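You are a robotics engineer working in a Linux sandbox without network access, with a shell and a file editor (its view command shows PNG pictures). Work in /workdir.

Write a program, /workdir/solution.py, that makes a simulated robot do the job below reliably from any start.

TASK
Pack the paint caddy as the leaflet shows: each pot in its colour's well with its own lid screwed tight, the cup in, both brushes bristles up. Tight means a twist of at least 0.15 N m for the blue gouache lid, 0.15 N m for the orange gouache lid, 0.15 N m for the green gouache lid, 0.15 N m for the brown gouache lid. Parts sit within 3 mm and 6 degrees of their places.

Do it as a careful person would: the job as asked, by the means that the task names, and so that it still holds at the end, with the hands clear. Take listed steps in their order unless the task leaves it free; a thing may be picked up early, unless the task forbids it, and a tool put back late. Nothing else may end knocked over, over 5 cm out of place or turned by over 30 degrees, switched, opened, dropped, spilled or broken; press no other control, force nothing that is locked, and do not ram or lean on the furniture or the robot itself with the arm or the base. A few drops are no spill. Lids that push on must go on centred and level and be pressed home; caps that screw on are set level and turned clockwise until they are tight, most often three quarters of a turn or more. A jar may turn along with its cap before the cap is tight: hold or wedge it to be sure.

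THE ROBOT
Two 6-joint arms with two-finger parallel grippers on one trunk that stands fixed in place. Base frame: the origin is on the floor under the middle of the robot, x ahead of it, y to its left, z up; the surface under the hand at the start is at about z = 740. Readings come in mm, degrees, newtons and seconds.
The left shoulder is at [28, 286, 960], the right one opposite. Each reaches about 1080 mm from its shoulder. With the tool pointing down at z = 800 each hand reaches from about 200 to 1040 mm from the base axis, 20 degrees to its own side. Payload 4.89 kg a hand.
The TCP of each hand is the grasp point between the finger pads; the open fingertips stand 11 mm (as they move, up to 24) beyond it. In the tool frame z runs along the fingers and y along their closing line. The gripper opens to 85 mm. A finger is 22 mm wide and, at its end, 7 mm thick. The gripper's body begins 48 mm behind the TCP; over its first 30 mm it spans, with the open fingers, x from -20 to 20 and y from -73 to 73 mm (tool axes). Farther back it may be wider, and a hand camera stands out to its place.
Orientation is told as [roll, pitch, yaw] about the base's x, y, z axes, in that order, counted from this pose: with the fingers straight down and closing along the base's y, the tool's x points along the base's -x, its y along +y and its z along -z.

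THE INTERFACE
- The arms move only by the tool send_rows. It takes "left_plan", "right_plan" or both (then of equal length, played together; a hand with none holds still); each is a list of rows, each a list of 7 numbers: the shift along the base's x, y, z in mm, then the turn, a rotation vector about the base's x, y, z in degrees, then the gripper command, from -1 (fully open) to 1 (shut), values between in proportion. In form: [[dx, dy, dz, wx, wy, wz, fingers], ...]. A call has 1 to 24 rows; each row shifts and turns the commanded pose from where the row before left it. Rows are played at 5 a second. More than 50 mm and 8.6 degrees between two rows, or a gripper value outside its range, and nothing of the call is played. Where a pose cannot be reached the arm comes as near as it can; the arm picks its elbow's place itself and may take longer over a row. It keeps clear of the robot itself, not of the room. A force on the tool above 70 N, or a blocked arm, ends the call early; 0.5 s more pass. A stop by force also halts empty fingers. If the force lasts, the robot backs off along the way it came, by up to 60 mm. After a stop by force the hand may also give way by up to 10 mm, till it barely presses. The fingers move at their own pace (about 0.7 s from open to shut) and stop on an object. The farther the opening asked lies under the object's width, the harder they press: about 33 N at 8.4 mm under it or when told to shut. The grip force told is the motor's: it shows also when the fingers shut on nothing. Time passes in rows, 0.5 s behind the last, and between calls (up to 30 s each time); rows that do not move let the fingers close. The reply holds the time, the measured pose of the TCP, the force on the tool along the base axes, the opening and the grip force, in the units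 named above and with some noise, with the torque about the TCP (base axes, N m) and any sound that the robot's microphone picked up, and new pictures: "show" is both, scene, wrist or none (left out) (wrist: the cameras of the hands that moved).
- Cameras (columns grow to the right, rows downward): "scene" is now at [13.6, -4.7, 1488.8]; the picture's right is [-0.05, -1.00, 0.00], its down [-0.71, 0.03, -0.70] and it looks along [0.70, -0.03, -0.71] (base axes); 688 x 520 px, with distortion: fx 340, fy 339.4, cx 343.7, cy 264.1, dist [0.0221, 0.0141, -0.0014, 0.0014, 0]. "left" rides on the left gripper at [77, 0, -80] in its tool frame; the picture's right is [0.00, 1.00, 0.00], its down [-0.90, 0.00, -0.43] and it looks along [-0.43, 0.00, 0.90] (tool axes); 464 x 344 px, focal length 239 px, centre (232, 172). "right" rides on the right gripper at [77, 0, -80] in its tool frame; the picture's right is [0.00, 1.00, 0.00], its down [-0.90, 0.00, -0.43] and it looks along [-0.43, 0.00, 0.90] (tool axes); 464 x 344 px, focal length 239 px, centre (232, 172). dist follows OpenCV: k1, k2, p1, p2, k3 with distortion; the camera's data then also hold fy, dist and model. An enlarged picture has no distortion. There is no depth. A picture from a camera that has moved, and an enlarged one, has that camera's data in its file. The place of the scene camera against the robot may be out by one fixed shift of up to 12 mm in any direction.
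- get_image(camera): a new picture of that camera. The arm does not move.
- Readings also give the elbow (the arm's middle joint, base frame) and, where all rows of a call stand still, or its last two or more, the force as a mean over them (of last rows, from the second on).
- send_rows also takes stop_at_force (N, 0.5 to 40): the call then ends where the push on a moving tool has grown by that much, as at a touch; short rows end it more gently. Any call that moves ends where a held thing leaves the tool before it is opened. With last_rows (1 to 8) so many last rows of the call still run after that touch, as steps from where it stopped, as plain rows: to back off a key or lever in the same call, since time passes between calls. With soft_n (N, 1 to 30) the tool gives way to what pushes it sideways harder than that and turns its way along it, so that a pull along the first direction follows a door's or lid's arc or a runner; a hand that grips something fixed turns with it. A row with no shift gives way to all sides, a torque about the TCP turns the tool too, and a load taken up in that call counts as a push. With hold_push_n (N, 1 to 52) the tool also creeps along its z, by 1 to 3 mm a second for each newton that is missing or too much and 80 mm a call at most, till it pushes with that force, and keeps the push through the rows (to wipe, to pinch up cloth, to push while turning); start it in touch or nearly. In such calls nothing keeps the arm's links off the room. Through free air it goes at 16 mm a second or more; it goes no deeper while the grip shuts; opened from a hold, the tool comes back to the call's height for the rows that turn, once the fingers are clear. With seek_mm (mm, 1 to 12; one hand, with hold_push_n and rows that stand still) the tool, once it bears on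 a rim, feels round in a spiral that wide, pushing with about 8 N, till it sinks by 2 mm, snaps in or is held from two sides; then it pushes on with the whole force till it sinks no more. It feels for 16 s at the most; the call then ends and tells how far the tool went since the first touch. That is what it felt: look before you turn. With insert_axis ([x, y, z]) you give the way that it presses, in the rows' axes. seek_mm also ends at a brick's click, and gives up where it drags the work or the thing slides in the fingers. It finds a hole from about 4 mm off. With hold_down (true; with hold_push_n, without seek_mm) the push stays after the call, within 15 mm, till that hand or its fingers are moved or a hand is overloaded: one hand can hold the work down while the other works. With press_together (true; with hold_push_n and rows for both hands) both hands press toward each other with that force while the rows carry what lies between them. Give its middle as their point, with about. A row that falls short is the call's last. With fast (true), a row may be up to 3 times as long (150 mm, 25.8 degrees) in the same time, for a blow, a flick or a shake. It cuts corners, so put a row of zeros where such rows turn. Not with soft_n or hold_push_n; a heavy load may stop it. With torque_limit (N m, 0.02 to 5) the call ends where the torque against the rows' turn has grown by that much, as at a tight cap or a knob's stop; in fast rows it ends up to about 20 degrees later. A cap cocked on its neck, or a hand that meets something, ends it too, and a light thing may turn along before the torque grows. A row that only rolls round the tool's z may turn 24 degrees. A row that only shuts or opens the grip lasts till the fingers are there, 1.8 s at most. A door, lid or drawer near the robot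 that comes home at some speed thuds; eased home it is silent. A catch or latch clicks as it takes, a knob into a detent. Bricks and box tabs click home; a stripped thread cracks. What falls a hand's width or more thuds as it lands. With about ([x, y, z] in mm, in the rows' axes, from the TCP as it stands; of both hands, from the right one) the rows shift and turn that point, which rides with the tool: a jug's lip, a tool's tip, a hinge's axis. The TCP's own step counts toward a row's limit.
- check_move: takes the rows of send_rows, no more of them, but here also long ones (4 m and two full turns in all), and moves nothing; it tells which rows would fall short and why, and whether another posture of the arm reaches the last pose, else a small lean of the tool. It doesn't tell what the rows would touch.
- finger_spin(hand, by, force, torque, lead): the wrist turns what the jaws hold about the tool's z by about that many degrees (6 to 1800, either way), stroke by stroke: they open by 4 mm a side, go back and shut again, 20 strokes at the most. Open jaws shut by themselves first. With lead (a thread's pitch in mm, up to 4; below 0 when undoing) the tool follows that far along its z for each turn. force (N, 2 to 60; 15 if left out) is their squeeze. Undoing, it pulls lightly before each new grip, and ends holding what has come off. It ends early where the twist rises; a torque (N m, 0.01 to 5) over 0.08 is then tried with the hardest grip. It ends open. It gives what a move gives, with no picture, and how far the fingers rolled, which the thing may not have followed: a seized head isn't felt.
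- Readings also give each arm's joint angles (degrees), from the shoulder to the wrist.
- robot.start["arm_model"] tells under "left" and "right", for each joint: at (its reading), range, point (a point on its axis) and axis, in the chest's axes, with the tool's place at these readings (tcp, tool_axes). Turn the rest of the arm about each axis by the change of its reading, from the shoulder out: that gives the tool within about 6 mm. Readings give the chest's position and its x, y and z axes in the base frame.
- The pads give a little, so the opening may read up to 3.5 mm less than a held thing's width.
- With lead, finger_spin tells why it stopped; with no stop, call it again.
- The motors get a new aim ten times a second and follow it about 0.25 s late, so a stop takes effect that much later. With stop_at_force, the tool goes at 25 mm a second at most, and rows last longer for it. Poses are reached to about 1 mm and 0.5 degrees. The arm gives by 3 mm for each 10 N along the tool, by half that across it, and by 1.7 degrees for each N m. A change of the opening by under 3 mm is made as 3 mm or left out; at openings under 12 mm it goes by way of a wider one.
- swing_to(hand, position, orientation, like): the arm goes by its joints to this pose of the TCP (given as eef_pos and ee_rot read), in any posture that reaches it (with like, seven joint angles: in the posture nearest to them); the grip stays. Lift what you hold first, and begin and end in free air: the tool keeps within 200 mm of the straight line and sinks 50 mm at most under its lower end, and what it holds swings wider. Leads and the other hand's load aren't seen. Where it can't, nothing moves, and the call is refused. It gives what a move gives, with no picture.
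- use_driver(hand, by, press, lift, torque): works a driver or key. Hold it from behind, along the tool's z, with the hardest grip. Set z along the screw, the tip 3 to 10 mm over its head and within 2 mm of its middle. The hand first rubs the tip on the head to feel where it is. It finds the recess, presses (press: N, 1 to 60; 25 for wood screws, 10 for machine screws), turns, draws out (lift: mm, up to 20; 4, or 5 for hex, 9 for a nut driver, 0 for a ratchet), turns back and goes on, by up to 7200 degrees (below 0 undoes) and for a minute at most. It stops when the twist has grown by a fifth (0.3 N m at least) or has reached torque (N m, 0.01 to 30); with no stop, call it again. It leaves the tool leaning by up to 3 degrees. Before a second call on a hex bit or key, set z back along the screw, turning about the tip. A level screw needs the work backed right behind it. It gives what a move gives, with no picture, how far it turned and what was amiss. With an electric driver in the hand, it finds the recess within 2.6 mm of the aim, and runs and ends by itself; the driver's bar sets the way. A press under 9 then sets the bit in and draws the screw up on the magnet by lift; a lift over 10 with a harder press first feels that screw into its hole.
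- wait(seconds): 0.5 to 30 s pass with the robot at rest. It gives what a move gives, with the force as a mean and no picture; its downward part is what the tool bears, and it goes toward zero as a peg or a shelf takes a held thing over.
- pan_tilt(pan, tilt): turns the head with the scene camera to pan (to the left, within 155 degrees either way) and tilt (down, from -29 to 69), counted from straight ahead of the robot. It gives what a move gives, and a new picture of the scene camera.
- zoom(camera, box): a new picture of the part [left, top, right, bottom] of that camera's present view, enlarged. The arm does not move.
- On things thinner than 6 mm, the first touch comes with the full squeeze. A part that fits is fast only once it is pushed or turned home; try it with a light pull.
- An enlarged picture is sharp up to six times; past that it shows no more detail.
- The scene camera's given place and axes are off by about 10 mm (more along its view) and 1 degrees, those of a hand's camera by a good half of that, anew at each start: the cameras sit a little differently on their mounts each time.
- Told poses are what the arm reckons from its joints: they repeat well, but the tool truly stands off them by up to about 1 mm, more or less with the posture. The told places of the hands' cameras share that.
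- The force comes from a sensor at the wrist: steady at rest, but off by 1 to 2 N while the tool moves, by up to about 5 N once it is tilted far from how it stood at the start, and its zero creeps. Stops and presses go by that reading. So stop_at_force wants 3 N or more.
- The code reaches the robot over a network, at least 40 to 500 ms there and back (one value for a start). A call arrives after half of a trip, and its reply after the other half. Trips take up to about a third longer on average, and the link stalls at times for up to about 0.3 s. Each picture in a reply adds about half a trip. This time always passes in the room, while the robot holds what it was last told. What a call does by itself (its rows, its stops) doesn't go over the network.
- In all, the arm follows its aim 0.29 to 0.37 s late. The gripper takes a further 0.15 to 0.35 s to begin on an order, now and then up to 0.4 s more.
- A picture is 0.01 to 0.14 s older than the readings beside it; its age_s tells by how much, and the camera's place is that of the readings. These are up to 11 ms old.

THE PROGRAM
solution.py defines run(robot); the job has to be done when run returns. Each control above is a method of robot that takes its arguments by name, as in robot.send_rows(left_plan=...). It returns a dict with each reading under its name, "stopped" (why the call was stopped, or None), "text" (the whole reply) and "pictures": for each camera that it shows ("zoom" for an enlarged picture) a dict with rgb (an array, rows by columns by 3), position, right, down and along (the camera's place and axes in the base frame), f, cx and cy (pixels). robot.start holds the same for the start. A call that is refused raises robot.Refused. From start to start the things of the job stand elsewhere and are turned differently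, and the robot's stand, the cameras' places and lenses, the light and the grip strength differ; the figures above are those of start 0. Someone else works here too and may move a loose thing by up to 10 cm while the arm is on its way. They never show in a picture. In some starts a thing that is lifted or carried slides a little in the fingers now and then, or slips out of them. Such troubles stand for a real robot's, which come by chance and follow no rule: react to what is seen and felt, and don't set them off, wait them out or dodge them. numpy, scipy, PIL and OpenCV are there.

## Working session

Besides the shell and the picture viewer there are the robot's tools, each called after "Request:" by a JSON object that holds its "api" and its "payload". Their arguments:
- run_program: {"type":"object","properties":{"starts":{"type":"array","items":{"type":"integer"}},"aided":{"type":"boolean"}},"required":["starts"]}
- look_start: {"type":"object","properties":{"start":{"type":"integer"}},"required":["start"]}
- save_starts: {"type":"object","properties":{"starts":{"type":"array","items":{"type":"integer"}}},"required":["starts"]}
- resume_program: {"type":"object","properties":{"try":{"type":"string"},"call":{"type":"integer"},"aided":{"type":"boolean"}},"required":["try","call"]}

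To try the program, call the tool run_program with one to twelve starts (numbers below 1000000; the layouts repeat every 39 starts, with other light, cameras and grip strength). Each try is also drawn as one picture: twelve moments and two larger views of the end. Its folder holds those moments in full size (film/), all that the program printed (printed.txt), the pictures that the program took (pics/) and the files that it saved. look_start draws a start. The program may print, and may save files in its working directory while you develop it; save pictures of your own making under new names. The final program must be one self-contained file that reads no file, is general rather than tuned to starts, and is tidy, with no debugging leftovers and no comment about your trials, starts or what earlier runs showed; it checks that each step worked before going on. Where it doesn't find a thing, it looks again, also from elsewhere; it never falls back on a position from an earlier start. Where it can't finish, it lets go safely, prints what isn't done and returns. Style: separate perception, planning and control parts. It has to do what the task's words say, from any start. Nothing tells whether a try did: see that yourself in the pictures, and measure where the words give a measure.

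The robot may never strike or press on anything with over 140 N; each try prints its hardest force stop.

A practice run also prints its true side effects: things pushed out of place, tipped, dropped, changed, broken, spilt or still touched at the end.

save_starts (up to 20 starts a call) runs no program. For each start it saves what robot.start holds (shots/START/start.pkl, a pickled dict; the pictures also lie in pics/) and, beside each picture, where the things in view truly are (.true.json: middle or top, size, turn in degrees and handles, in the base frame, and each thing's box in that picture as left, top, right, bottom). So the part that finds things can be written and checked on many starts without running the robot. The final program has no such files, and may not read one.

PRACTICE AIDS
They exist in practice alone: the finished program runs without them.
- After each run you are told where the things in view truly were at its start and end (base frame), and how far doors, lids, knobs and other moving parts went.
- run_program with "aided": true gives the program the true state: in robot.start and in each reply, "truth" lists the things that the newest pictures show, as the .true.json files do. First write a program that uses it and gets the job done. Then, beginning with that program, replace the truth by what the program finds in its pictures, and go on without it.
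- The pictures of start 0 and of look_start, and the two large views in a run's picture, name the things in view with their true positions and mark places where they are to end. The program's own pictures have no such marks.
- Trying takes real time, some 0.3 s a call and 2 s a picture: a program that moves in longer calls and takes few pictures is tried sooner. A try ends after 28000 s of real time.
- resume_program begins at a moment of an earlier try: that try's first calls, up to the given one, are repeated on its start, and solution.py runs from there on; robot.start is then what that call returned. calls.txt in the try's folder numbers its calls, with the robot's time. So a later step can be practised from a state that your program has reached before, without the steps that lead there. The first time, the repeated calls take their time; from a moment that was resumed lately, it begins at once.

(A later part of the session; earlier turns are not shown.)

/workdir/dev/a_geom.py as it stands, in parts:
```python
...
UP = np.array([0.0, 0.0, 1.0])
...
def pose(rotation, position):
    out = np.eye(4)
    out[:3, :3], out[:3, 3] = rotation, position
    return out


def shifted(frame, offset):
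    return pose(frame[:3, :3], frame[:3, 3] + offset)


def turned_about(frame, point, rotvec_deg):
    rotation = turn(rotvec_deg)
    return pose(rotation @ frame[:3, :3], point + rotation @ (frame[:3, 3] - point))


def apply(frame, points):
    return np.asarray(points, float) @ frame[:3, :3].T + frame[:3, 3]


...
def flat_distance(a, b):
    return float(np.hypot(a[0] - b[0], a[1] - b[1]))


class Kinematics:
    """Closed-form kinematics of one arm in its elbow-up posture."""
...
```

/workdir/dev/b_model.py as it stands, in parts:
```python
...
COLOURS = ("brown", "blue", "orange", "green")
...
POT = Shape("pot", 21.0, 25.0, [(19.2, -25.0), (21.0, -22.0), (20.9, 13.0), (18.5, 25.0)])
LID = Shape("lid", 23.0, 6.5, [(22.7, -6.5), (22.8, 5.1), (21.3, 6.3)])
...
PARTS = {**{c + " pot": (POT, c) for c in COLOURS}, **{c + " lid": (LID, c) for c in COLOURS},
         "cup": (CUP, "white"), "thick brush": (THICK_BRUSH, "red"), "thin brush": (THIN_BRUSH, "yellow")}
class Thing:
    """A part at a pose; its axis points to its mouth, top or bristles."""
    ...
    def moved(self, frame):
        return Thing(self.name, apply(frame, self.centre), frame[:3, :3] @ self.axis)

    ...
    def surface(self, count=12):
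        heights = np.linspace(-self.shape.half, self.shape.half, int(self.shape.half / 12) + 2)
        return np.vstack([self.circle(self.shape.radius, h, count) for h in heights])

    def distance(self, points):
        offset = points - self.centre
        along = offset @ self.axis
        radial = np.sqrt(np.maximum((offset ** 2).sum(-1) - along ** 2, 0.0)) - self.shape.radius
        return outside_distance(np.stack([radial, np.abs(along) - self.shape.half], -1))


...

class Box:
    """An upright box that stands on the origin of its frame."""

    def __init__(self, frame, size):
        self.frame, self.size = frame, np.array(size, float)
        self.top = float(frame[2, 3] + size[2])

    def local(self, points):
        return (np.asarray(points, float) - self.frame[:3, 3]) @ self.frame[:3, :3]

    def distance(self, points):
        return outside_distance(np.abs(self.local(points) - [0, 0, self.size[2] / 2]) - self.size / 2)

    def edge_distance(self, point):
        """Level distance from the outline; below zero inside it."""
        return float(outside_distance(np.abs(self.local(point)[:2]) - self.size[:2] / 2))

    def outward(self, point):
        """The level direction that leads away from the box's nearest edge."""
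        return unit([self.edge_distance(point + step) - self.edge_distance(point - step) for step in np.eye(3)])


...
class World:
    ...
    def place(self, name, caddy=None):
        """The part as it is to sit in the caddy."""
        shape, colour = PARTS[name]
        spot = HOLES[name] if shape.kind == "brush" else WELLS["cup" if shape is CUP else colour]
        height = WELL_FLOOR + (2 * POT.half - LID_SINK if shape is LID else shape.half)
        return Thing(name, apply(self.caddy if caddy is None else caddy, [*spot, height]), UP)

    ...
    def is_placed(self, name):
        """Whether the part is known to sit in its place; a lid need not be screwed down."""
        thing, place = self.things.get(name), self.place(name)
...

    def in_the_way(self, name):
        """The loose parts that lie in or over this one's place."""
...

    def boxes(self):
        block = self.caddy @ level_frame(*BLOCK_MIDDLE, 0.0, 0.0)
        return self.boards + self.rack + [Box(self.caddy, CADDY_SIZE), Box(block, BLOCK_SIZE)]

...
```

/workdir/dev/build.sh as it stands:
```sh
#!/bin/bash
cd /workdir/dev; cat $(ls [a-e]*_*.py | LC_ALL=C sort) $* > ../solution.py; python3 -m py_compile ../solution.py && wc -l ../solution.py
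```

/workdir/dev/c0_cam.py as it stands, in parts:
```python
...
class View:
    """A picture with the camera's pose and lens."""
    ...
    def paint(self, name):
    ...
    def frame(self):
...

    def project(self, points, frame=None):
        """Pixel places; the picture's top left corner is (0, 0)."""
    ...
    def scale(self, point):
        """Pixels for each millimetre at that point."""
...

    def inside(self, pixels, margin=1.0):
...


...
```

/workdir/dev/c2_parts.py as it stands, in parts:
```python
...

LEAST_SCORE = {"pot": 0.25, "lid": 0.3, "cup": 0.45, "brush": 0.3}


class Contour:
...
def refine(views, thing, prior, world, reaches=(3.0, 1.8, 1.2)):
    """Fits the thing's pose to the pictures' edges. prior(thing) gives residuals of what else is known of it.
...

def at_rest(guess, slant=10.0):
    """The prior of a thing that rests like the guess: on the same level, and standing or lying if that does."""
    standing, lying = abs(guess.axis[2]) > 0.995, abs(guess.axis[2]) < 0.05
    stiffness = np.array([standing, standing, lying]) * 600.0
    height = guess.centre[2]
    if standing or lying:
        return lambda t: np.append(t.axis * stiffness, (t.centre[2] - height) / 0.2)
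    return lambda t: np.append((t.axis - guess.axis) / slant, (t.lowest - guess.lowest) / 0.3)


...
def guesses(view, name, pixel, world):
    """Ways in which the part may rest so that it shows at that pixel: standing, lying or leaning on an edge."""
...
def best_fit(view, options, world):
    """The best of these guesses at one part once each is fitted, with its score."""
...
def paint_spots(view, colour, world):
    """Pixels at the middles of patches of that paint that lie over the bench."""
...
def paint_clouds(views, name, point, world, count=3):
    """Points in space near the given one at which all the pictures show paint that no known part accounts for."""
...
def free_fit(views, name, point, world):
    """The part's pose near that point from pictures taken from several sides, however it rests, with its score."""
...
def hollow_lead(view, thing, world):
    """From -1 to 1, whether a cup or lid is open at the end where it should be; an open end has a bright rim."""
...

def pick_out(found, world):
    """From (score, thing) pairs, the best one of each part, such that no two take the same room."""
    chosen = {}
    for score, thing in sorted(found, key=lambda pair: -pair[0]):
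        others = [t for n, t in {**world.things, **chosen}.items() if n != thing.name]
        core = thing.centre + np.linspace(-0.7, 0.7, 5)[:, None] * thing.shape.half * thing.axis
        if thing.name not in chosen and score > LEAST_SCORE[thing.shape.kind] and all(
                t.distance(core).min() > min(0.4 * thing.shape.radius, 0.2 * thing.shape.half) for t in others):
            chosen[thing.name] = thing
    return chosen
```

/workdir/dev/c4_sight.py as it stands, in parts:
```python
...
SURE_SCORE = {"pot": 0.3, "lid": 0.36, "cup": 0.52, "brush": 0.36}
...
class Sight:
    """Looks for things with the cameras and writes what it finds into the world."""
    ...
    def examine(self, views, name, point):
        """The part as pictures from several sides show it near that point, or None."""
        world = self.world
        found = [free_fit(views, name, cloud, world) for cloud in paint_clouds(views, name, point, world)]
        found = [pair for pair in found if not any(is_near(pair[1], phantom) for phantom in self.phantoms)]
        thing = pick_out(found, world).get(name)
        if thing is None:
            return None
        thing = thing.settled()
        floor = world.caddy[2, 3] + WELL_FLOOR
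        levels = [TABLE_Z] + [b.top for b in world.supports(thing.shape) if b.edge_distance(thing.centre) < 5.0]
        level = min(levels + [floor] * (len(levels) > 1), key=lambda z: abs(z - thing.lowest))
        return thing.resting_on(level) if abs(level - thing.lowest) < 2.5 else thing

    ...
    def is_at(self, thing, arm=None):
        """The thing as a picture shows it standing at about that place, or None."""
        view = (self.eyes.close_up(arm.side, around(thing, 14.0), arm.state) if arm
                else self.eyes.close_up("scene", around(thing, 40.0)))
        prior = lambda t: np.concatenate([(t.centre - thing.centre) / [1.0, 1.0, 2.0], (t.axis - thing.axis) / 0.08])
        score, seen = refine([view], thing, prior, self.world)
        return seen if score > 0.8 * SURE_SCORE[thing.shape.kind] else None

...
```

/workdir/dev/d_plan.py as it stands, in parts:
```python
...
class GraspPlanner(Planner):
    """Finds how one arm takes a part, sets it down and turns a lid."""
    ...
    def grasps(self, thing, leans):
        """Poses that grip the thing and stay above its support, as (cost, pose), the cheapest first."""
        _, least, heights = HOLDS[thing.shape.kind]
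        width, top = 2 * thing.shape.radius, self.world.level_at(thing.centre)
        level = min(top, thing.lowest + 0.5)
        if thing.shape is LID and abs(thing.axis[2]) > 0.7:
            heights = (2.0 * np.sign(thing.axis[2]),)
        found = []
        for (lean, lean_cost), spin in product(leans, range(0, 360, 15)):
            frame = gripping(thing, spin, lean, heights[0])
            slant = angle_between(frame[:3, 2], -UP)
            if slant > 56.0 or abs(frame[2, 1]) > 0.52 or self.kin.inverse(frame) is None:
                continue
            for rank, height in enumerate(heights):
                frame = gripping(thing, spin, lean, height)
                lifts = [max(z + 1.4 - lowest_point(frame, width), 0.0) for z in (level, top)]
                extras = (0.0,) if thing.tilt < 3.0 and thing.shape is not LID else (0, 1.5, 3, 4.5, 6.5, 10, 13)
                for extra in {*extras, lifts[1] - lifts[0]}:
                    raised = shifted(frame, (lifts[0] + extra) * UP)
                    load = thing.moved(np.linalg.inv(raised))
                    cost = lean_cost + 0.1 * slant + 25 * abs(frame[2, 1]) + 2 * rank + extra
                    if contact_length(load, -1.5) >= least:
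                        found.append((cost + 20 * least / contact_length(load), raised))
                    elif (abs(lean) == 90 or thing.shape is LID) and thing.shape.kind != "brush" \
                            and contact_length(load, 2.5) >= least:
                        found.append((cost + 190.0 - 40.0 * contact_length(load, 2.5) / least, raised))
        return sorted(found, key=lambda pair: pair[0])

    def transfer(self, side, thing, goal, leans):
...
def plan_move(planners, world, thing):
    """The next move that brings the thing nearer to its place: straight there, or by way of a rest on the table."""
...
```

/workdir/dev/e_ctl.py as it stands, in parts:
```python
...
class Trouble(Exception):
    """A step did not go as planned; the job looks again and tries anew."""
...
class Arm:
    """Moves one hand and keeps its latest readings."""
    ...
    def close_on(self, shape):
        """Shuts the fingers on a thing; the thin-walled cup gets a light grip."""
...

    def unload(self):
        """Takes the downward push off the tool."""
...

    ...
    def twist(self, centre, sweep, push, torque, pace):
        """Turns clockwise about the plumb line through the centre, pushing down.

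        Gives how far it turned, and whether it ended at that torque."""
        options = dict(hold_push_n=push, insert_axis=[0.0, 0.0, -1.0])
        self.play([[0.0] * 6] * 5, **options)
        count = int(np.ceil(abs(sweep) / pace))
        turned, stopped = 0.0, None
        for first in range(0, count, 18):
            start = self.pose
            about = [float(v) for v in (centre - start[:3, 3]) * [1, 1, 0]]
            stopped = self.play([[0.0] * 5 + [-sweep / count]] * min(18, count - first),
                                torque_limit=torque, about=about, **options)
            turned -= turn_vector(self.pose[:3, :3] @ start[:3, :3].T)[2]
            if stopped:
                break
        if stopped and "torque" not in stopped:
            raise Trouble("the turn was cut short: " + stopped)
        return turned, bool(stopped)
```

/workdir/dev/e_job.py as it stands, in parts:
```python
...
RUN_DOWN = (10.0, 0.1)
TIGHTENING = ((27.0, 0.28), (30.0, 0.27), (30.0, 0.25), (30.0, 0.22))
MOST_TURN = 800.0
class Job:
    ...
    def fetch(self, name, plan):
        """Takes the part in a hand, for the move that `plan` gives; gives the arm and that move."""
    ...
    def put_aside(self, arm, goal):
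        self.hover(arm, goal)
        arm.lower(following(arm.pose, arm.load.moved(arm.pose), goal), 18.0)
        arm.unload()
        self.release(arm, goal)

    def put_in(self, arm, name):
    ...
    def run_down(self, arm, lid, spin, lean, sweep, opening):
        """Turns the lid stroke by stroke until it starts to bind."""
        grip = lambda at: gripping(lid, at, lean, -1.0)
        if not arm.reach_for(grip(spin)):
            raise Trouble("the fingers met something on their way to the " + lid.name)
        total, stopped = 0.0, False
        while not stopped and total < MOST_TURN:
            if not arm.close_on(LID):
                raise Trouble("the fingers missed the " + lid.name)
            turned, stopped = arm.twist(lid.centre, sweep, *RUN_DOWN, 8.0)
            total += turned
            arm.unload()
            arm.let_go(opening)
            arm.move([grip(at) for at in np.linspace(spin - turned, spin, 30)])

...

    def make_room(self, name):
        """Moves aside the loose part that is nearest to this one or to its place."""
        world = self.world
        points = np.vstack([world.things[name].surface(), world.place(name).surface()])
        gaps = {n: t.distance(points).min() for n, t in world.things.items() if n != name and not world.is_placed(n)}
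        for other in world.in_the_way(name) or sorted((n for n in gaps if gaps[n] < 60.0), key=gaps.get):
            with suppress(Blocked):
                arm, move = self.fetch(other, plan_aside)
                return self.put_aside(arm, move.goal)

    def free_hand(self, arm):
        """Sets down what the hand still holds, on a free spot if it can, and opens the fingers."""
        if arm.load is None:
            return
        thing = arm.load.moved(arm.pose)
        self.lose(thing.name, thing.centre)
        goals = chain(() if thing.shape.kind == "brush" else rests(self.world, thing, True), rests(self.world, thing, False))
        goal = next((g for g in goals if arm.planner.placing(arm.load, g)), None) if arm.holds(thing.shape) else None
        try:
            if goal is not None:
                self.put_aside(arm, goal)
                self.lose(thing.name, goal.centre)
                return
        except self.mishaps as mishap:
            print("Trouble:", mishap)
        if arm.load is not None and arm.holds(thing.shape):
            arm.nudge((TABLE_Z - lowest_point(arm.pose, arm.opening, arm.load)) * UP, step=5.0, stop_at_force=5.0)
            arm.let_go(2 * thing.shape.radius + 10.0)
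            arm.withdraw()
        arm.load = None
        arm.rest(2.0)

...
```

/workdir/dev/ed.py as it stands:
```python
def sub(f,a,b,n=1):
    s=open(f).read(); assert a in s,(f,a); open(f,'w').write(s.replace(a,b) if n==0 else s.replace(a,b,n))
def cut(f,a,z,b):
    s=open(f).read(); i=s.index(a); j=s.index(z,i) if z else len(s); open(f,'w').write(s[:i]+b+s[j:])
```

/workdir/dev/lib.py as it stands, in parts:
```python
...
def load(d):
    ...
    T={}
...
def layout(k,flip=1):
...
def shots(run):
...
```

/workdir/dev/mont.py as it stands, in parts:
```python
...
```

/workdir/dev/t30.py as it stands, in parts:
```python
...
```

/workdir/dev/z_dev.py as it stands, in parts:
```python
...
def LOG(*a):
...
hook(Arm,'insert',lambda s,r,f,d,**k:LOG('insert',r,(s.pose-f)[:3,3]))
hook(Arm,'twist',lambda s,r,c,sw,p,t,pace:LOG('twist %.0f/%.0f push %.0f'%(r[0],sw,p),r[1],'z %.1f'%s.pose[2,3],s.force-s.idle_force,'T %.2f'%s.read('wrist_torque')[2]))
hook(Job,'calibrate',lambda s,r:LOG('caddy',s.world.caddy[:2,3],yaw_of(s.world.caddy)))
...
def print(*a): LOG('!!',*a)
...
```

View /tmp/s.png

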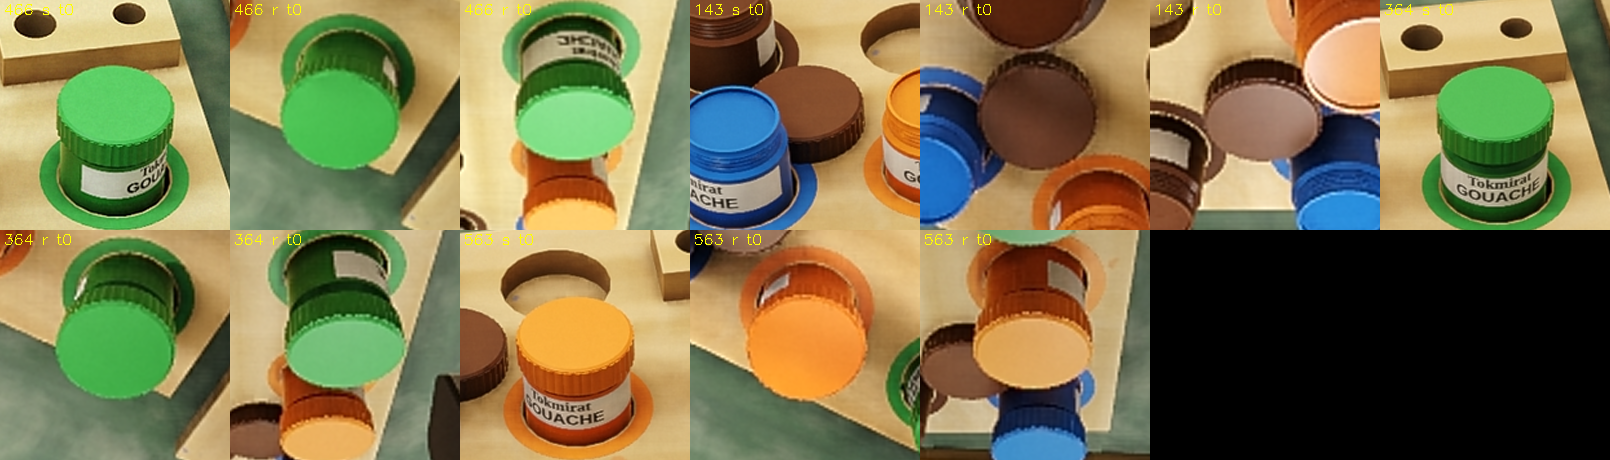

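```bash
cd /workdir/dev; cat > t33.py <<'E'
from lib import *
import os
R={}
for run in sorted(glob.glob('/workdir/runs/017*')+glob.glob('/workdir/runs/02*')):
    if not os.path.exists(run+'/views.pkl'): continue
    run=run.split('/')[-1]; cnt=0
    for s in shots(run):
        if s['tag'] not in('is_at','examine'): continue
        v=s['view']; W=s['world']
        for c in COLOURS:
            pl=W.place(c+' lid'); lid=Thing(pl.name,pl.centre+2*UP,UP)
            if not W.is_placed(c+' pot') or not v.inside(v.project(lid.surface())).all(): continue
            q=s['T'][c+' lid']; on=np.linalg.norm(np.array(q['centre'])-lid.centre)<5
            key=(v.camera.name=='scene',bool(on))
            if sum(1 for r in R.get(key,[]) if r[1]==run)>7: continue
            prior = lambda t: np.concatenate([(t.centre - lid.centre) / [1.0, 1.0, 2.0], (t.axis - lid.axis) / 0.08])
            sc,seen=refine([v],lid,prior,W); R.setdefault(key,[]).append((sc,run,s['n'],c,np.linalg.norm(seen.centre-lid.centre),hollow_lead(v,seen,W)))
for k,r in sorted(R.items()):
    print('scene' if k[0] else 'hand','on' if k[1] else 'open',len(r),np.percentile([x[0] for x in r],[0,5,25,50,75,95,100]).round(2),'shift',np.percentile([x[4] for x in r],[5,50,95]).round(1),'lead',np.percentile([x[5] for x in r],[0,5,50,95,100]).round(2))
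E
OMP_NUM_THREADS=1 timeout 560 python3 t33.py
```

```text
hand open 82 [0.   0.2  0.24 0.27 0.31 0.35 0.43] shift [0.5 1.7 3.6] lead [-0.9  -0.27  0.14  0.4   0.48]
hand on 104 [0.   0.47 0.57 0.65 0.68 0.73 0.76] shift [1.8 2.9 3.7] lead [-0.52 -0.11  0.42  0.74  0.82]
scene open 25 [0.23 0.24 0.26 0.28 0.29 0.34 0.35] shift [0.6 2.3 3.2] lead [0.18 0.19 0.25 0.3  0.31]
scene on 104 [0.5  0.56 0.61 0.64 0.68 0.74 0.77] shift [1.1 2.1 3.1] lead [0.21 0.25 0.44 0.52 0.58]
```

```bash
cd /workdir/dev; cat > /tmp/p.py <<'E'
from ed import *
# lids on pots
sub('b_model.py','class Box:','''def caps(lid, pot):
    """Whether a lid lies on a pot's mouth."""
    return lid.shape is LID and pot.shape is POT and np.linalg.norm(lid.centre - pot.centre - POT.half * pot.axis) < 13.0


class Box:''')
sub('c2_parts.py','''"brush": 0.3}
''','''"brush": 0.3}
CAPPED_SCORE = 0.44  # an open pot looks a little like its lid, so a lid on its own pot needs a better fit
''')
cut('c2_parts.py','def pick_out(',None,'''def pick_out(found, world):
    """From (score, thing) pairs, the best one of each part, such that no two take the same room."""
    chosen = {}
    for score, thing in sorted(found, key=lambda pair: -pair[0]):
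        others = [t for n, t in {**world.things, **chosen}.items() if n != thing.name]
        capped = [t for t in others if caps(thing, t)]
        least = CAPPED_SCORE if any(t.colour == thing.colour for t in capped) else LEAST_SCORE[thing.shape.kind]
        core = thing.centre + np.linspace(-0.7, 0.7, 5)[:, None] * thing.shape.half * thing.axis
        room = min([t.distance(core).min() for t in others if t not in capped], default=np.inf)
        if thing.name not in chosen and score > least and room > min(0.4 * thing.shape.radius, 0.2 * thing.shape.half):
            chosen[thing.name] = thing
    return chosen
''')
sub('c4_sight.py','''        found = [free_fit(views, name, cloud, world) for cloud in paint_clouds(views, name, point, world)]
''','''        place = world.place(name)
        spots = paint_clouds(views, name, point, world)
        if place.shape is LID and flat_distance(place.centre, point) < 130.0:
            spots.append(place.centre)
        found = [free_fit(views, name, spot, world) for spot in spots]
''')
sub('c4_sight.py','return seen if score > 0.8 * SURE_SCORE[thing.shape.kind] else None','return seen if score > (CAPPED_SCORE if thing.shape is LID else 0.8 * SURE_SCORE[thing.shape.kind]) else None')
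# interrupted turns
sub('e_ctl.py','Gives how far it turned, and whether it ended at that torque."""','Gives how far it turned, and why it was stopped if it was."""')
sub('e_ctl.py','''        if stopped and "torque" not in stopped:
            raise Trouble("the turn was cut short: " + stopped)
        return turned, bool(stopped)''','''        return turned, stopped or ""''')
sub('e_job.py','''            if not arm.close_on(LID):
                raise Trouble("the fingers missed the " + lid.name)
            turned, stopped = arm.twist(lid.centre, sweep, *RUN_DOWN, 8.0)
''','''            if not arm.close_on(LID) or arm.opening < 2 * LID.radius - 3.0:
                raise Trouble("the fingers missed the " + lid.name)
            turned, stopped = arm.twist(lid.centre, sweep, *RUN_DOWN, 8.0)
            if stopped and "torque" not in stopped:
                raise Trouble("the turn was cut short: " + stopped)
''')
sub('e_job.py','''        arm.unload()
        return stopped
''','''        arm.unload()
        return "torque" in stopped
''')
sub('e_job.py','TIGHTENING = ((27.0, 0.28), (30.0, 0.27), (30.0, 0.25), (30.0, 0.22))','TIGHTENING = ((27.0, 0.28), (27.0, 0.28), (30.0, 0.27), (30.0, 0.25), (30.0, 0.23), (30.0, 0.22))')
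sub('z_dev.py',"%(r[0],sw,p),r[1],","%(r[0],sw,p),'torque' in r[1],r[1][-70:-40] if 'torque' not in r[1] else '',")
# making room
cut('e_job.py','    def make_room(','    def free_hand(','''    def move_aside(self, name):
        arm, move = self.fetch(name, plan_aside)
        self.done.discard(name)
        self.put_aside(arm, move.goal)

    def make_room(self, name):
        """Moves aside what hinders this part most. Where that was already packed, the part itself is cleared away too."""
        for other in self.world.in_the_way(name) or self.world.neighbours(name):
            with suppress(Blocked):
                was_placed = self.world.is_placed(other)
                self.move_aside(other)
                if was_placed:
                    self.move_aside(name)
                return

''')
sub('b_model.py','    def boxes(self):','''    def neighbours(self, name):
        """The parts near this one that can be moved out of its way: loose ones first, and the nearest first."""
        own, place = self.things[name].surface(), self.place(name).surface()
        gaps = {}
        for other, thing in self.things.items():
            if not self.is_placed(other):
                gaps[other] = thing.distance(np.vstack([own, place])).min()
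            elif thing.shape is not LID and not any(caps(t, thing) for t in self.things.values()):
                gaps[other] = thing.distance(own).min() + 25.0
        return sorted((other for other, gap in gaps.items() if other != name and gap < 60.0), key=gaps.get)

    def boxes(self):''')
sub('d_plan.py','''        return sorted(found, key=lambda pair: pair[0])
''','''        upright = [(cost, frame) for cost, frame in found if frame[2, 2] < -0.98 and thing.shape.kind != "brush"]
        found += [(cost + 60.0 + 4.0 * abs(aside), shifted(frame, aside * frame[:3, 0])) for cost, frame in upright
                  for aside in (-6.0, -3.0, 3.0, 6.0) if abs(thing.axis[2]) > 0.9]
        return sorted(found, key=lambda pair: pair[0])
''')
E
PYTHONPATH=. python3 /tmp/p.py; cat t28.py; cat > t34.py <<'E'
from lib import *
import time
for run,ns in(('021_start0',[466]),('021_start8',[143,364,563])):
    S=shots(run)
    for n in ns:
        V=[s for s in S if s['n']==n and s['tag']=='examine']; s=V[0]; W=s['world']; W.things.pop(s['name'],None)
        t=Sight(None,W).examine([x['view'] for x in V],s['name'],s['point']); q=s['T'][s['name']]
        print(run,n,s['name'],t and ((t.centre-q['centre']).round(1),round(t.tilt,1),W.things.__setitem__(t.name,t),W.is_placed(t.name)))
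        if t and not W.is_placed(t.name):
            st,_=layout(8); P={k:GraspPlanner(Kinematics(st,k),W) for k in('left','right')}; t0=time.time(); m=plan_move(P,W,t)
            print(m and (m.cost,m.side,m.opening,t.moved(np.linalg.inv(m.grasp)).centre.round(1)),W.neighbours(t.name),time.time()-t0)
E
OMP_NUM_THREADS=1 timeout 500 python3 t34.py
```

```text
from lib import *
import time
# re-run examine offline and plan the recovery
for run in sys.argv[1:]:
    S=[s for s in shots(run) if s['tag']=='examine']; G={}; seen=set()
    for s in S: G.setdefault(s['n'],[]).append(s)
    st=pickle.load(open('/workdir/shots/%d/start.pkl'%(int(run.split('start')[1])%39),'rb'))
    for n,g in G.items():
        s=g[0]; W=s['world']; name=s['name']; q=s['T'][name]; key=(name,tuple(np.round(np.array(q['centre'])/8)))
        if key in seen or q['tilt']<3 or 'pot' in name: continue
        seen.add(key); t0=time.time(); t=Sight(None,W).examine([x['view'] for x in g],name,s['point']); t1=time.time()
        if t is None: print(run,n,name,None); continue
        P={k:GraspPlanner(Kinematics(st,k),W) for k in('left','right')}; out=[]; e=(t.centre-q['centre'],t.tilt,t.centre[2])
        for k in range(4):
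            W.things[name]=t; m=plan_move(P,W,t)
            if m is None: out.append('NONE'); break
            out.append('%s%.0f>t%.0f'%(m.side[0],m.cost,m.goal.tilt))
            if flat_distance(m.goal.centre,W.place(name).centre)<1: break
            t=m.goal
        print(run[4:],n,name,e[0].round(1),'tilt %.0f/%.0f z %.0f'%(e[1],q['tilt'],e[2]),*out,'%.0fs %.0fs'%(t1-t0,time.time()-t1))
021_start0 466 green lid None
021_start8 143 brown lid (array([ 0.8, -0.5,  0.8]), 0.0, None, False)
(np.float64(121.55183626114612), 'right', 66.0, array([ 7.,  0., 18.])) ['blue pot', 'brown pot', 'orange pot'] 1.8568968772888184
021_start8 364 green lid (array([ 0.6, -0.6,  0. ]), 0.0, None, np.True_)
021_start8 563 orange lid (array([ 0.4, -0.4, -0.2]), 0.0, None, np.True_)
```

```bash
cd /workdir/dev; cat > t35.py <<'E'
from lib import *
S=shots('021_start0'); V=[s for s in S if s['n']==466 and s['tag']=='examine']; s=V[0]; W=s['world']; n=s['name']; W.things.pop(n,None); views=[x['view'] for x in V]; q=s['T'][n]
for spot in paint_clouds(views,n,s['point'],W)+[W.place(n).centre]:
    sc,t=free_fit(views,n,spot,W); print((spot-q['centre']).round(0),round(sc,2),(t.centre-q['centre']).round(1),round(t.tilt))
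print([round(refine([v],W.place(n),lambda t:np.zeros(1),W)[0],2) for v in views],refine(views,W.place(n),lambda t:np.zeros(1),W)[0])
E
OMP_NUM_THREADS=1 timeout 500 python3 t35.py
```

```text
[ -2.  20. -27.] 0.57 [ -3.2   7.  -35.2] 158
[-1. -1.  0.] 0.41 [-0.3  0.3 -0.6] 5
[0.71, 0.51, 0.61] 0.3893473632325619
```

```bash
cd /workdir/dev; cat > /tmp/p.py <<'E'
from ed import *
cut('c4_sight.py','        place = world.place(name)\n        spots = paint_clouds','        found = [pair for pair in found if not any(is_near','''        found = [free_fit(views, name, cloud, world) for cloud in paint_clouds(views, name, point, world)]
        place = world.place(name)
        if place.shape is LID and flat_distance(place.centre, point) < 130.0:
            lid = free_fit(views, name, place.centre, world)[1]
            if caps(lid, world.place(lid.colour + " pot")):
                found.append((np.median([fit_near(view, lid, world)[0] for view in views]), lid))
''')
cut('c4_sight.py','        prior = lambda t: np.concatenate([(t.centre - thing.centre) / [1.0, 1.0, 2.0]','        return seen if score > (CAPPED','''        score, seen = fit_near(view, thing, self.world)
''')
sub('c2_parts.py','def at_rest(','''def fit_near(view, thing, world):
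    """The score and pose of the best fit that stays close to the thing's pose."""
    prior = lambda t: np.concatenate([(t.centre - thing.centre) / [1.0, 1.0, 2.0], (t.axis - thing.axis) / 0.08])
    return refine([view], thing, prior, world)


def at_rest(''')
E
PYTHONPATH=. python3 /tmp/p.py; OMP_NUM_THREADS=1 timeout 500 python3 t34.py; grep -n "def is_placed" -A5 b_model.py
```

```text
021_start0 466 green lid (array([-0.3,  0.3, -0.6]), 5.3, None, np.True_)
021_start8 143 brown lid (array([ 0.8, -0.5,  0.8]), 0.0, None, False)
(np.float64(121.55183626114612), 'right', 66.0, array([ 7.,  0., 18.])) ['blue pot', 'brown pot', 'orange pot'] 1.8567705154418945
021_start8 364 green lid (array([ 0.6, -0.6,  0. ]), 0.0, None, np.True_)
021_start8 563 orange lid (array([ 0.4, -0.4, -0.2]), 0.0, None, np.True_)
166:    def is_placed(self, name):
167-        """Whether the part is known to sit in its place; a lid need not be screwed down."""
168-        thing, place = self.things.get(name), self.place(name)
169-        return (thing is not None and flat_distance(thing.centre, place.centre) < 4.0 and thing.tilt < 6.0
170-                and -3.5 < thing.centre[2] - place.centre[2] < 3.5 + LID_TRAVEL * (thing.shape is LID))
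171-
```

```bash
cd /workdir/dev; cat > z_cock.py <<'E'

_insert=Arm.insert; _cocked={}
def insert(self,frame,depth,**k):
    n=self.load.name
    if self.load.shape is LID and n not in _cocked:
        _cocked[n]=(6,9,13,18)[len(_cocked)]; LOG('DROP cocked',n,_cocked[n])
        frame=turned_about(frame,apply(frame,self.load.centre),_cocked[n]*frame[:3,1])
    return _insert(self,frame,depth,**k)
Arm.insert=insert
STEPS=STEPS[:2]
Job.is_due=lambda s,n,f=Job.is_due: f(s,n) and PARTS[n][0] in(POT,LID)
E
./build.sh z_dev.py z_cock.py
```

```text
2306 ../solution.py
```

Request:
{"api": "run_program", "payload": {"starts": [1], "aided": true}}

```text
start 1: the program ran to its end; ended at 610 s after 306 calls; force stops 0; side effects: none; picture: runs/022_start1/film.png
truly, at the start (base frame, mm): wooden paint caddy middle [809.0, -85.0, 758.0], turned -90.0 degrees; blue gouache pot middle [994.0, -62.0, 765.0], turned 126.0 degrees; orange gouache pot middle [829.0, 285.0, 777.0], turned -147.0 degrees; green gouache pot middle [842.0, 149.0, 777.0], turned 81.0 degrees; brown gouache pot middle [690.0, 80.0, 765.0], turned -80.0 degrees; white brush cup middle [956.0, 111.0, 775.0], turned 48.0 degrees; thick stencil brush middle [913.0, -265.0, 770.0], turned -90.0 degrees; thin stencil brush middle [913.0, -325.0, 768.0], turned -90.0 degrees; blue gouache lid middle [692.0, -493.0, 746.0], turned 38.0 degrees; orange gouache lid middle [593.0, -262.0, 746.0], turned -12.0 degrees; green gouache lid middle [860.0, -485.0, 758.0], turned 82.0 degrees; brown gouache lid middle [784.0, -373.0, 758.0], turned 121.0 degrees; lid ware board middle [875.0, -360.0, 753.0], turned -90.0 degrees; paint pot ware board middle [875.0, 210.0, 746.0], turned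 -90.0 degrees
truly, at the end (base frame, mm): wooden paint caddy middle [810.0, -86.0, 758.0], turned -90.0 degrees; blue gouache pot middle [773.0, -7.0, 771.0], turned 100.0 degrees; orange gouache pot middle [773.0, -86.0, 771.0], turned 147.0 degrees; green gouache pot middle [772.0, -163.0, 771.0], turned 31.0 degrees; brown gouache pot middle [851.0, -7.0, 771.0], turned -127.0 degrees; white brush cup middle [956.0, 111.0, 775.0], turned 48.0 degrees; thick stencil brush middle [913.0, -265.0, 770.0], turned -90.0 degrees; thin stencil brush middle [913.0, -325.0, 768.0], turned -90.0 degrees; blue gouache lid middle [773.0, -7.0, 793.0], turned -162.0 degrees; orange gouache lid middle [773.0, -86.0, 793.0], turned 170.0 degrees; green gouache lid middle [772.0, -163.0, 793.0], turned -81.0 degrees; brown gouache lid middle [851.0, -7.0, 793.0], turned -71.0 degrees
0 troubles;  306  609 !! Not done: cup, thick brush, thin brush clock 609 calls 306
```

```bash
cd /workdir/dev; sed -n '/DROP cocked/,$p' ../runs/022_start1/log.txt | grep -vE "socket|look|picked|held" | sed 's/  */ /g' | cut -c1-100 | head -60; python3 t30.py 022
```

```text
 120 191 DROP cocked brown lid 6
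 122 196 lower short -0.3 F [ 1.1 -0.1 -0.9]
 122 196 insert True [ 0.2 -0.2 -0.3]
 125 199 is_at brown lid r [-0.8 -1.1 1.2 1.1 0. ] score 0.73
 127 204 is_at brown lid r [-0. -1.5 1.3 6.5 0. ] score 0.47
 133 223 twist 280/280 push 10 False z 804.5 [2.2 3.1 9.9] T 0.01
 141 249 twist 278/280 push 10 True z 801.6 [-1.1 -0.2 2.6] T -0.03
 149 267 lower short -0.3 F [-0.5 0.3 1.4]
 151 273 twist 13/36 push 27 True z 822.9 [-2.3 0.3 4.9] T -0.01
 159 281 survey ['cup'] missing ['cup']
 167 299 DROP cocked blue lid 9
 169 304 lower short 2.2 F [0.1 0. 1. ]
 169 304 insert True [ 0.3 -0.4 2.2]
 172 307 is_at blue lid r [ 0.4 -1. -0.4 1.1 0. ] score 0.64
 174 312 is_at blue lid r [ 0.9 -1.8 1.8 6.1 0. ] score 0.63
 180 331 twist 279/280 push 10 False z 804.4 [0.3 5.4 7.9] T 0.01
 188 357 twist 271/280 push 10 True z 801.7 [-1.4 0.3 0.8] T -0.05
 195 374 lower short -0.6 F [-0.5 1.2 2.3]
 197 379 twist 12/36 push 27 True z 823.0 [-2.9 0.6 5.5] T -0.05
 204 387 survey ['cup'] missing ['cup']
 212 402 DROP cocked orange lid 13
 214 408 lower short 2.7 F [0.2 0.8 2.3]
 216 412 insert True [0.6 0.6 2.4]
 219 415 is_at orange lid r [ 0.4 -0.6 0.9 1.2 0. ] score 0.72
 221 420 is_at orange lid r [ 0.9 -1.2 1.3 7.5 0. ] score 0.51
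 227 436 twist 280/280 push 10 False z 804.1 [1.6 3.1 8.6] T 0.02
 235 463 twist 263/280 push 10 True z 801.3 [-1.6 0.1 1.2] T -0.05
 242 480 lower short -0.3 F [-0.5 -0.3 1.4]
 244 486 twist 15/36 push 27 True z 823.0 [-1.4 0.6 5.3] T -0.02
 251 493 survey ['cup'] missing ['cup']
 259 509 DROP cocked green lid 18
 261 514 lower short 10.6 F [ 0.7 -0.3 0.2]
 263 518 insert True [0.9 0.1 2. ]
 266 522 is_at green lid r [-0.2 -0.6 1. 1.6 0. ] score 0.61
 268 526 is_at green lid r [ 0.4 -1.7 2. 6.1 0. ] score 0.50
 274 544 twist 280/280 push 10 False z 804.2 [0. 6.4 9.4] T 0.01
 282 569 twist 261/280 push 10 True z 802.3 [-1.5 -0.8 0.9] T -0.03
 289 586 lower short -0.4 F [0.4 0.5 1.2]
 296 597 lower short -0.5 F [-0.4 -0.3 1.5]
 298 602 twist 16/36 push 27 True z 822.9 [-1.6 0.4 4. ] T -0.03
 303 609 is_at blue lid s [-0. -0.3 0.3 4.8 0. ] score 0.54
 304 609 is_at brown lid s [-1.1 -0.6 0.1 3.7 0. ] score 0.72
 305 609 is_at green lid s [-0.4 0.1 0.3 3.7 0. ] score 0.62
 306 609 is_at orange lid s [-0.8 0.3 0.2 3.7 0. ] score 0.62
 306 609 !! Not done: cup, thick brush, thin brush
022_start1 grip 36 br 534 (pot 34) bl 534 (pot 27) or 533 (pot 21) gr 536 (pot 19)
```

```bash
cd /workdir/dev; grep survey ../runs/022_start1/log.txt | cut -c1-140; ls ../runs/022_start1/pics | sed -n '1,400p' | grep -c zoom; ls ../runs/022_start1/pics | grep -E "^15[5-9]"; cat c0_cam.py; sed -n 7,66p lib.py | cut -c1-220
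```

```text
  38   39 survey all missing ['cup']
  57   78 survey ['cup'] missing ['cup']
  76  109 survey ['cup'] missing ['cup']
  94  141 survey ['cup'] missing ['cup']
 112  173 survey ['cup'] missing ['cup']
 159  281 survey ['cup'] missing ['cup']
 204  387 survey ['cup'] missing ['cup']
 251  493 survey ['cup'] missing ['cup']
152


# ======================================================================================
# Perception: cameras
# ======================================================================================

HAND_CAMERA = pose(np.column_stack([[0.0, 1.0, 0.0], unit([-0.9026, 0.0, -0.4305]), unit([-0.4305, 0.0, 0.9026])]),
                   [77.0, 0.0, -80.0])


class Camera:
    """One camera, with the correction of its told pose (a pose in the camera's own frame)."""

    def __init__(self, name, picture):
        self.name, self.error, self.gains = name, np.eye(4), np.ones(3, np.float32)
        self.whole = View(self, picture)
        self.balance([self.whole])

    def balance(self, views):
        """Takes the colour cast out, by the colour of the table's top."""
        pixels = np.vstack([cv2.blur(v.rgb, (5, 5)).reshape(-1, 3) for v in views]).astype(np.float32) / 255.0
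        table = pixels[paint_map(pixels[None] * self.gains, "table")[0] > 0.9]
        if len(table) > 2000:
            self.gains = (TABLE_COLOUR / np.median(table / table[:, 1:2], axis=0)).astype(np.float32)


class View:
    """A picture with the camera's pose and lens."""

    def __init__(self, camera, picture, hand=None):
        self.camera, self.rgb, self.hand = camera, np.asarray(picture["rgb"]), hand
        left, _, right = np.linalg.svd(np.column_stack([picture["right"], picture["down"], picture["along"]]))
        self.told = pose(left @ right, picture["position"])
        self.focal = np.array([picture["f"], picture.get("fy", picture["f"])], float)
        self.centre = np.array([picture["cx"], picture["cy"]], float)
        self.dist = np.array(picture["dist"], float) if picture.get("dist") is not None else None
        self.size = np.array(self.rgb.shape[1::-1], float)
        self.tone = np.sqrt(self.rgb.astype(np.float32) / 255.0 + 0.02)
        self.maps = {}

    def paint(self, name):
        if name == "orange" and self.hand and self.hand.load:
            name = "shaded orange"
        key = (name, tuple(self.camera.gains))
        if key not in self.maps:
            smooth = cv2.GaussianBlur(self.rgb.astype(np.float32) / 255.0, (0, 0), 0.8)
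            self.maps[key] = paint_map(smooth * self.camera.gains, name).astype(np.float32)
        return self.maps[key]

    @property
    def frame(self):
        return self.told @ self.camera.error

    def project(self, points, frame=None):
        """Pixel places; the picture's top left corner is (0, 0)."""
        frame = self.frame if frame is None else frame
        local = (np.asarray(points, float) - frame[:3, 3]) @ frame[:3, :3]
        plane = local[..., :2] / np.maximum(local[..., 2:], 1e-3)
        if self.dist is not None:
            k1, k2, p1, p2, k3 = self.dist
            x, y = plane[..., 0], plane[..., 1]
            square = np.minimum(x * x + y * y, 4.0)
            gain = 1 + square * (k1 + square * (k2 + square * k3))
            plane = np.stack([x * gain + 2 * p1 * x * y + p2 * (square + 2 * x * x),
                              y * gain + p1 * (square + 2 * y * y) + 2 * p2 * x * y], -1)
        return self.centre + self.focal * plane

    def on_level(self, pixels, z):
        """Where the rays of these pixels meet a level plane (for pictures without distortion)."""
        plane = (np.asarray(pixels, float) - self.centre) / self.focal
        frame = self.frame
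        rays = np.concatenate([plane, np.ones(plane.shape[:-1] + (1,))], -1) @ frame[:3, :3].T
        return frame[:3, 3] + rays * (z - frame[2, 3]) / np.minimum(rays[..., 2:], -1e-3)

    def scale(self, point):
        """Pixels for each millimetre at that point."""
        frame = self.frame
        return float(self.focal[0] / max((point - frame[:3, 3]) @ frame[:3, 2], 1.0))

    def inside(self, pixels, margin=1.0):
        return np.all((pixels >= margin) & (pixels <= self.size - margin), axis=-1)


class Eyes:
    """Takes pictures, whole or enlarged round given points."""

    def __init__(self, robot):
        self.robot = robot
        self.cameras = {name: Camera(name, picture) for name, picture in robot.start["pictures"].items()}

    def aim_head(self, pan, tilt):
        camera = self.cameras["scene"]
        camera.whole = View(camera, self.robot.pan_tilt(pan=pan, tilt=tilt)["pictures"]["scene"])

    def whole(self, name, hand=None):
        return View(self.cameras[name], self.robot.get_image(camera=name)["pictures"][name], hand)

    def close_up(self, name, points, hand=None):
        camera = self.cameras[name]
        lens = camera.whole
        pixels = lens.project(points, hand.tool @ HAND_CAMERA @ camera.error if hand else None)
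        lower, upper = pixels.min(0), pixels.max(0)
        size = lens.size * np.clip(((upper - lower) / lens.size).max(), 1 / 6, 1.0)
        corner = np.clip((lower + upper - size) / 2, 0.0, lens.size - size)
        box = [int(round(v)) for v in (*corner, *(corner + size))]
        return View(camera, self.robot.zoom(camera=name, box=box)["pictures"]["zoom"], hand)


def cube(centre, half):
    return np.asarray(centre, float) + np.array(
        [[x, y, z] for x in (-1, 1) for y in (-1, 1) for z in (-1, 1)], float) * half
def load(d):
    S=pickle.load(open(d+'/shots.pkl','rb')); st=pickle.load(open(d+'/start.pkl','rb'))
    cams={n:Camera(n,p) for n,p in st['pictures'].items()}
    T={}
    for s in S:
        s['view']=View(cams[s['cam']],s['pic']); T.update({tname(t['name']):t for t in s['truth']})
    return S,cams,T,st
DIRS=sorted(glob.glob('/workdir/runs/01[01]_start*'))
def true_world(T,f):
    W=World(); W.caddy=f
    W.boards=[Box(level_frame(*T[n]['centre'][:2],T[n]['yaw']+90),BOARD_SIZE) for n in T if 'board' in n]
    if len(W.boards)<2: b=T['thick brush']['centre']; W.boards=[Box(level_frame(b[0]-38,b[1]+dy,0),BOARD_SIZE) for dy in (-95,475)]
    W.far_wall=T['thick brush']['centre'][0]+310; W.leaflet_foot=np.array(T['thick brush']['centre'][:2])+[130,200]; W.right_wall=T['thick brush']['centre'][1]-440; W.front_edge=T['thick brush']['centre'][0]-430
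    return W
def prep(d):
    cal=pickle.load(open('/tmp/cal.pkl','rb'))
    S,cams,T,st=load(d); f=cal[d][1]
    for n,c in cams.items():
        c.error=cal[d][0][n]; c.balance([s['view'] for s in S if s['cam']==n and s['tag'] in('tile','calib')])
    for s in S:
        if s['cam']!='scene':
            r=s['state']; R=Rotation.from_euler('xyz',r[s['cam']+'_ee_rot'],degrees=True).as_matrix()@TOOL_DOWN
            s['view'].hand=HandState(pose(R,r[s['cam']+'_eef_pos']),r[s['cam']+'_width'],None)
    return S,cams,T,true_world(T,f)
def draw(v,things,k=1,W=None):
    im=cv2.resize(v.rgb,None,fx=k,fy=k,interpolation=cv2.INTER_CUBIC)
    for t in things:
        c=Contour(v,t,60); ok=in_sight(v,c.model,W,(t.name,)) if W else np.ones(len(c.model),bool)
        for p,o in zip(c.pixels,ok): cv2.circle(im,(int(p[0]*k),int(p[1]*k)),1,(255,0,255) if o else (0,255,255),-1)
    return im
import json
def layout(k,flip=1):
    st=pickle.load(open('/workdir/shots/%d/start.pkl'%k,'rb')); T={}
    for f in glob.glob('/workdir/shots/%d/pics/*.true.json'%k): T.update({tname(t['name']):t for t in json.load(open(f))['things']})
    c=T['wooden paint caddy']; W=true_world(T,level_frame(*c['centre'][:2],c['yaw'])); W.right_wall=T['thick brush']['centre'][1]-429; W.front_edge=T['thick brush']['centre'][0]-445
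    for n,t in T.items():
        if n not in PARTS: continue
        p=np.array(t['centre'])
        if 'brush' in n: a=[1,0,0]
        elif t['tilt']>80: a=heading(t['yaw']+90*flip)
        elif t['tilt']>3: b=min(W.boards,key=lambda b:abs(b.edge_distance(p))); a=turn(t['tilt']*np.cross(UP,b.outward(p)))@UP
        else: a=UP
        th=Thing(n,p,a)
        th=th.resting_on(762 if 'brush' in n else 740 if th.lowest<746 else 752); W.things[n]=th
    W.rack=rack_under(W.things['thick brush'])+rack_under(W.things['thin brush'])
    return st,W
ORDER=[c+' pot' for c in COLOURS]+[c+' lid' for c in COLOURS]+['cup','thick brush','thin brush']
def revive(o):
    if isinstance(o,dict):
        d={k:revive(v) for k,v in o.items() if k!='__c'}
        if '__c' not in o: return d
        c=globals()[o['__c']]
        if c is Thing: return Thing(d['name'],d['centre'],d['axis'])
        x=c.__new__(c); x.__dict__.update(d)
        if c is View: x.tone=np.sqrt(x.rgb.astype(np.float32)/255+0.02); x.maps={}
        return x
    if isinstance(o,list): return [revive(v) for v in o]
    return o
def shots(run):
    d=sorted(glob.glob("/workdir/runs/%s*"%run))[0]
```

```bash
cd /workdir/dev; ls ../runs/022_start1/pics | grep png | sed -n '28,40p' | tr '\n' ' '; sed -n '30,40p' ../runs/022_start1/calls.txt | tr '\n' ';'; cat ../runs/022_start1/pics/$(ls ../runs/022_start1/pics | grep "zoom.*json" | grep -v true | sed -n 12p) | head -c 600
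```

```text
041_zoom.png 042_zoom.png 043_zoom.png 044_zoom.png 048_zoom.png 055_right.png 063_zoom.png 066_zoom.png 067_zoom.png 068_zoom.png 069_zoom.png 072_zoom.png 079_right.png 30 40.6 s zoom;31 40.7 s zoom;32 40.9 s zoom;33 41.5 s zoom;34 42.0 s zoom;35 42.5 s zoom;36 43.1 s zoom;37 43.6 s zoom;38 45.8 s zoom;39 51.5 s send_rows;40 51.6 s zoom;{"position": [14.6, -14.3, 1491.7], "right": [-0.1411, -0.99, 0.0], "down": [-0.6879, 0.098, -0.7191], "along": [0.712, -0.1014, -0.6949], "f": 1627.2, "cx": 402.1, "cy": 276.4, "age_s": 0.049}
```

```bash
cd /workdir/dev; cat > t36.py <<'E'
from lib import *
from PIL import Image
run,name,lo,hi=sys.argv[1],sys.argv[2],int(sys.argv[3]),int(sys.argv[4])
S=shots(run); cam=next(s['view'].camera for s in S if s['view'].camera.name=='scene'); W=S[0]['world']; q=S[0]['T'][name]; c=np.array(q['centre']); W.things.pop(name,None); ims=[]
for f in sorted(glob.glob('/workdir/runs/%s/pics/*_zoom.png'%run)):
    k=int(f.split('/')[-1][:3]); 
    if not lo<=k<=hi: continue
    d=json.load(open(f[:-3]+'json'))
    if d['position'][2]<1400: continue
    v=View(cam,dict(d,rgb=np.array(Image.open(f).convert('RGB')))); p=v.project(c)
    if not v.inside(p,20): continue
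    spots=[x for x in paint_spots(v,PARTS[name][1],W)]
    near=[x for x in spots if np.linalg.norm(x-p)<45*v.scale(c)]
    print(k,'scale %.2f'%v.scale(c),len(spots),'spots',len(near),'near',[(round(a,2),(b.centre-c).round(0),round(b.tilt)) for a,b in [best_fit(v,guesses(v,name,x,W),W) for x in near] if b],'true fit %.2f'%fit_near(v,Thing(name,c,UP),W)[0])
    h=60*v.scale(c); M=np.array([[130/h,0,130-p[0]*130/h],[0,130/h,130-p[1]*130/h]])
    ims+=[cv2.warpAffine(x,M,(260,260),flags=cv2.INTER_CUBIC) for x in(v.rgb,np.dstack([(v.paint(PARTS[name][1])*255).astype(np.uint8)]*3))]
cv2.imwrite('/tmp/s.png',np.hstack(ims[:6])[...,::-1]); print(cam.gains)
E
python3 t36.py 022_start1 cup 60 72
```

```text
66 scale 1.41 3 spots 1 near [(0.3, array([91.,  1., -4.]), 28)] true fit 0.66
67 scale 0.72 1 spots 0 near [] true fit 0.64
[0.92 1.   1.09]
```

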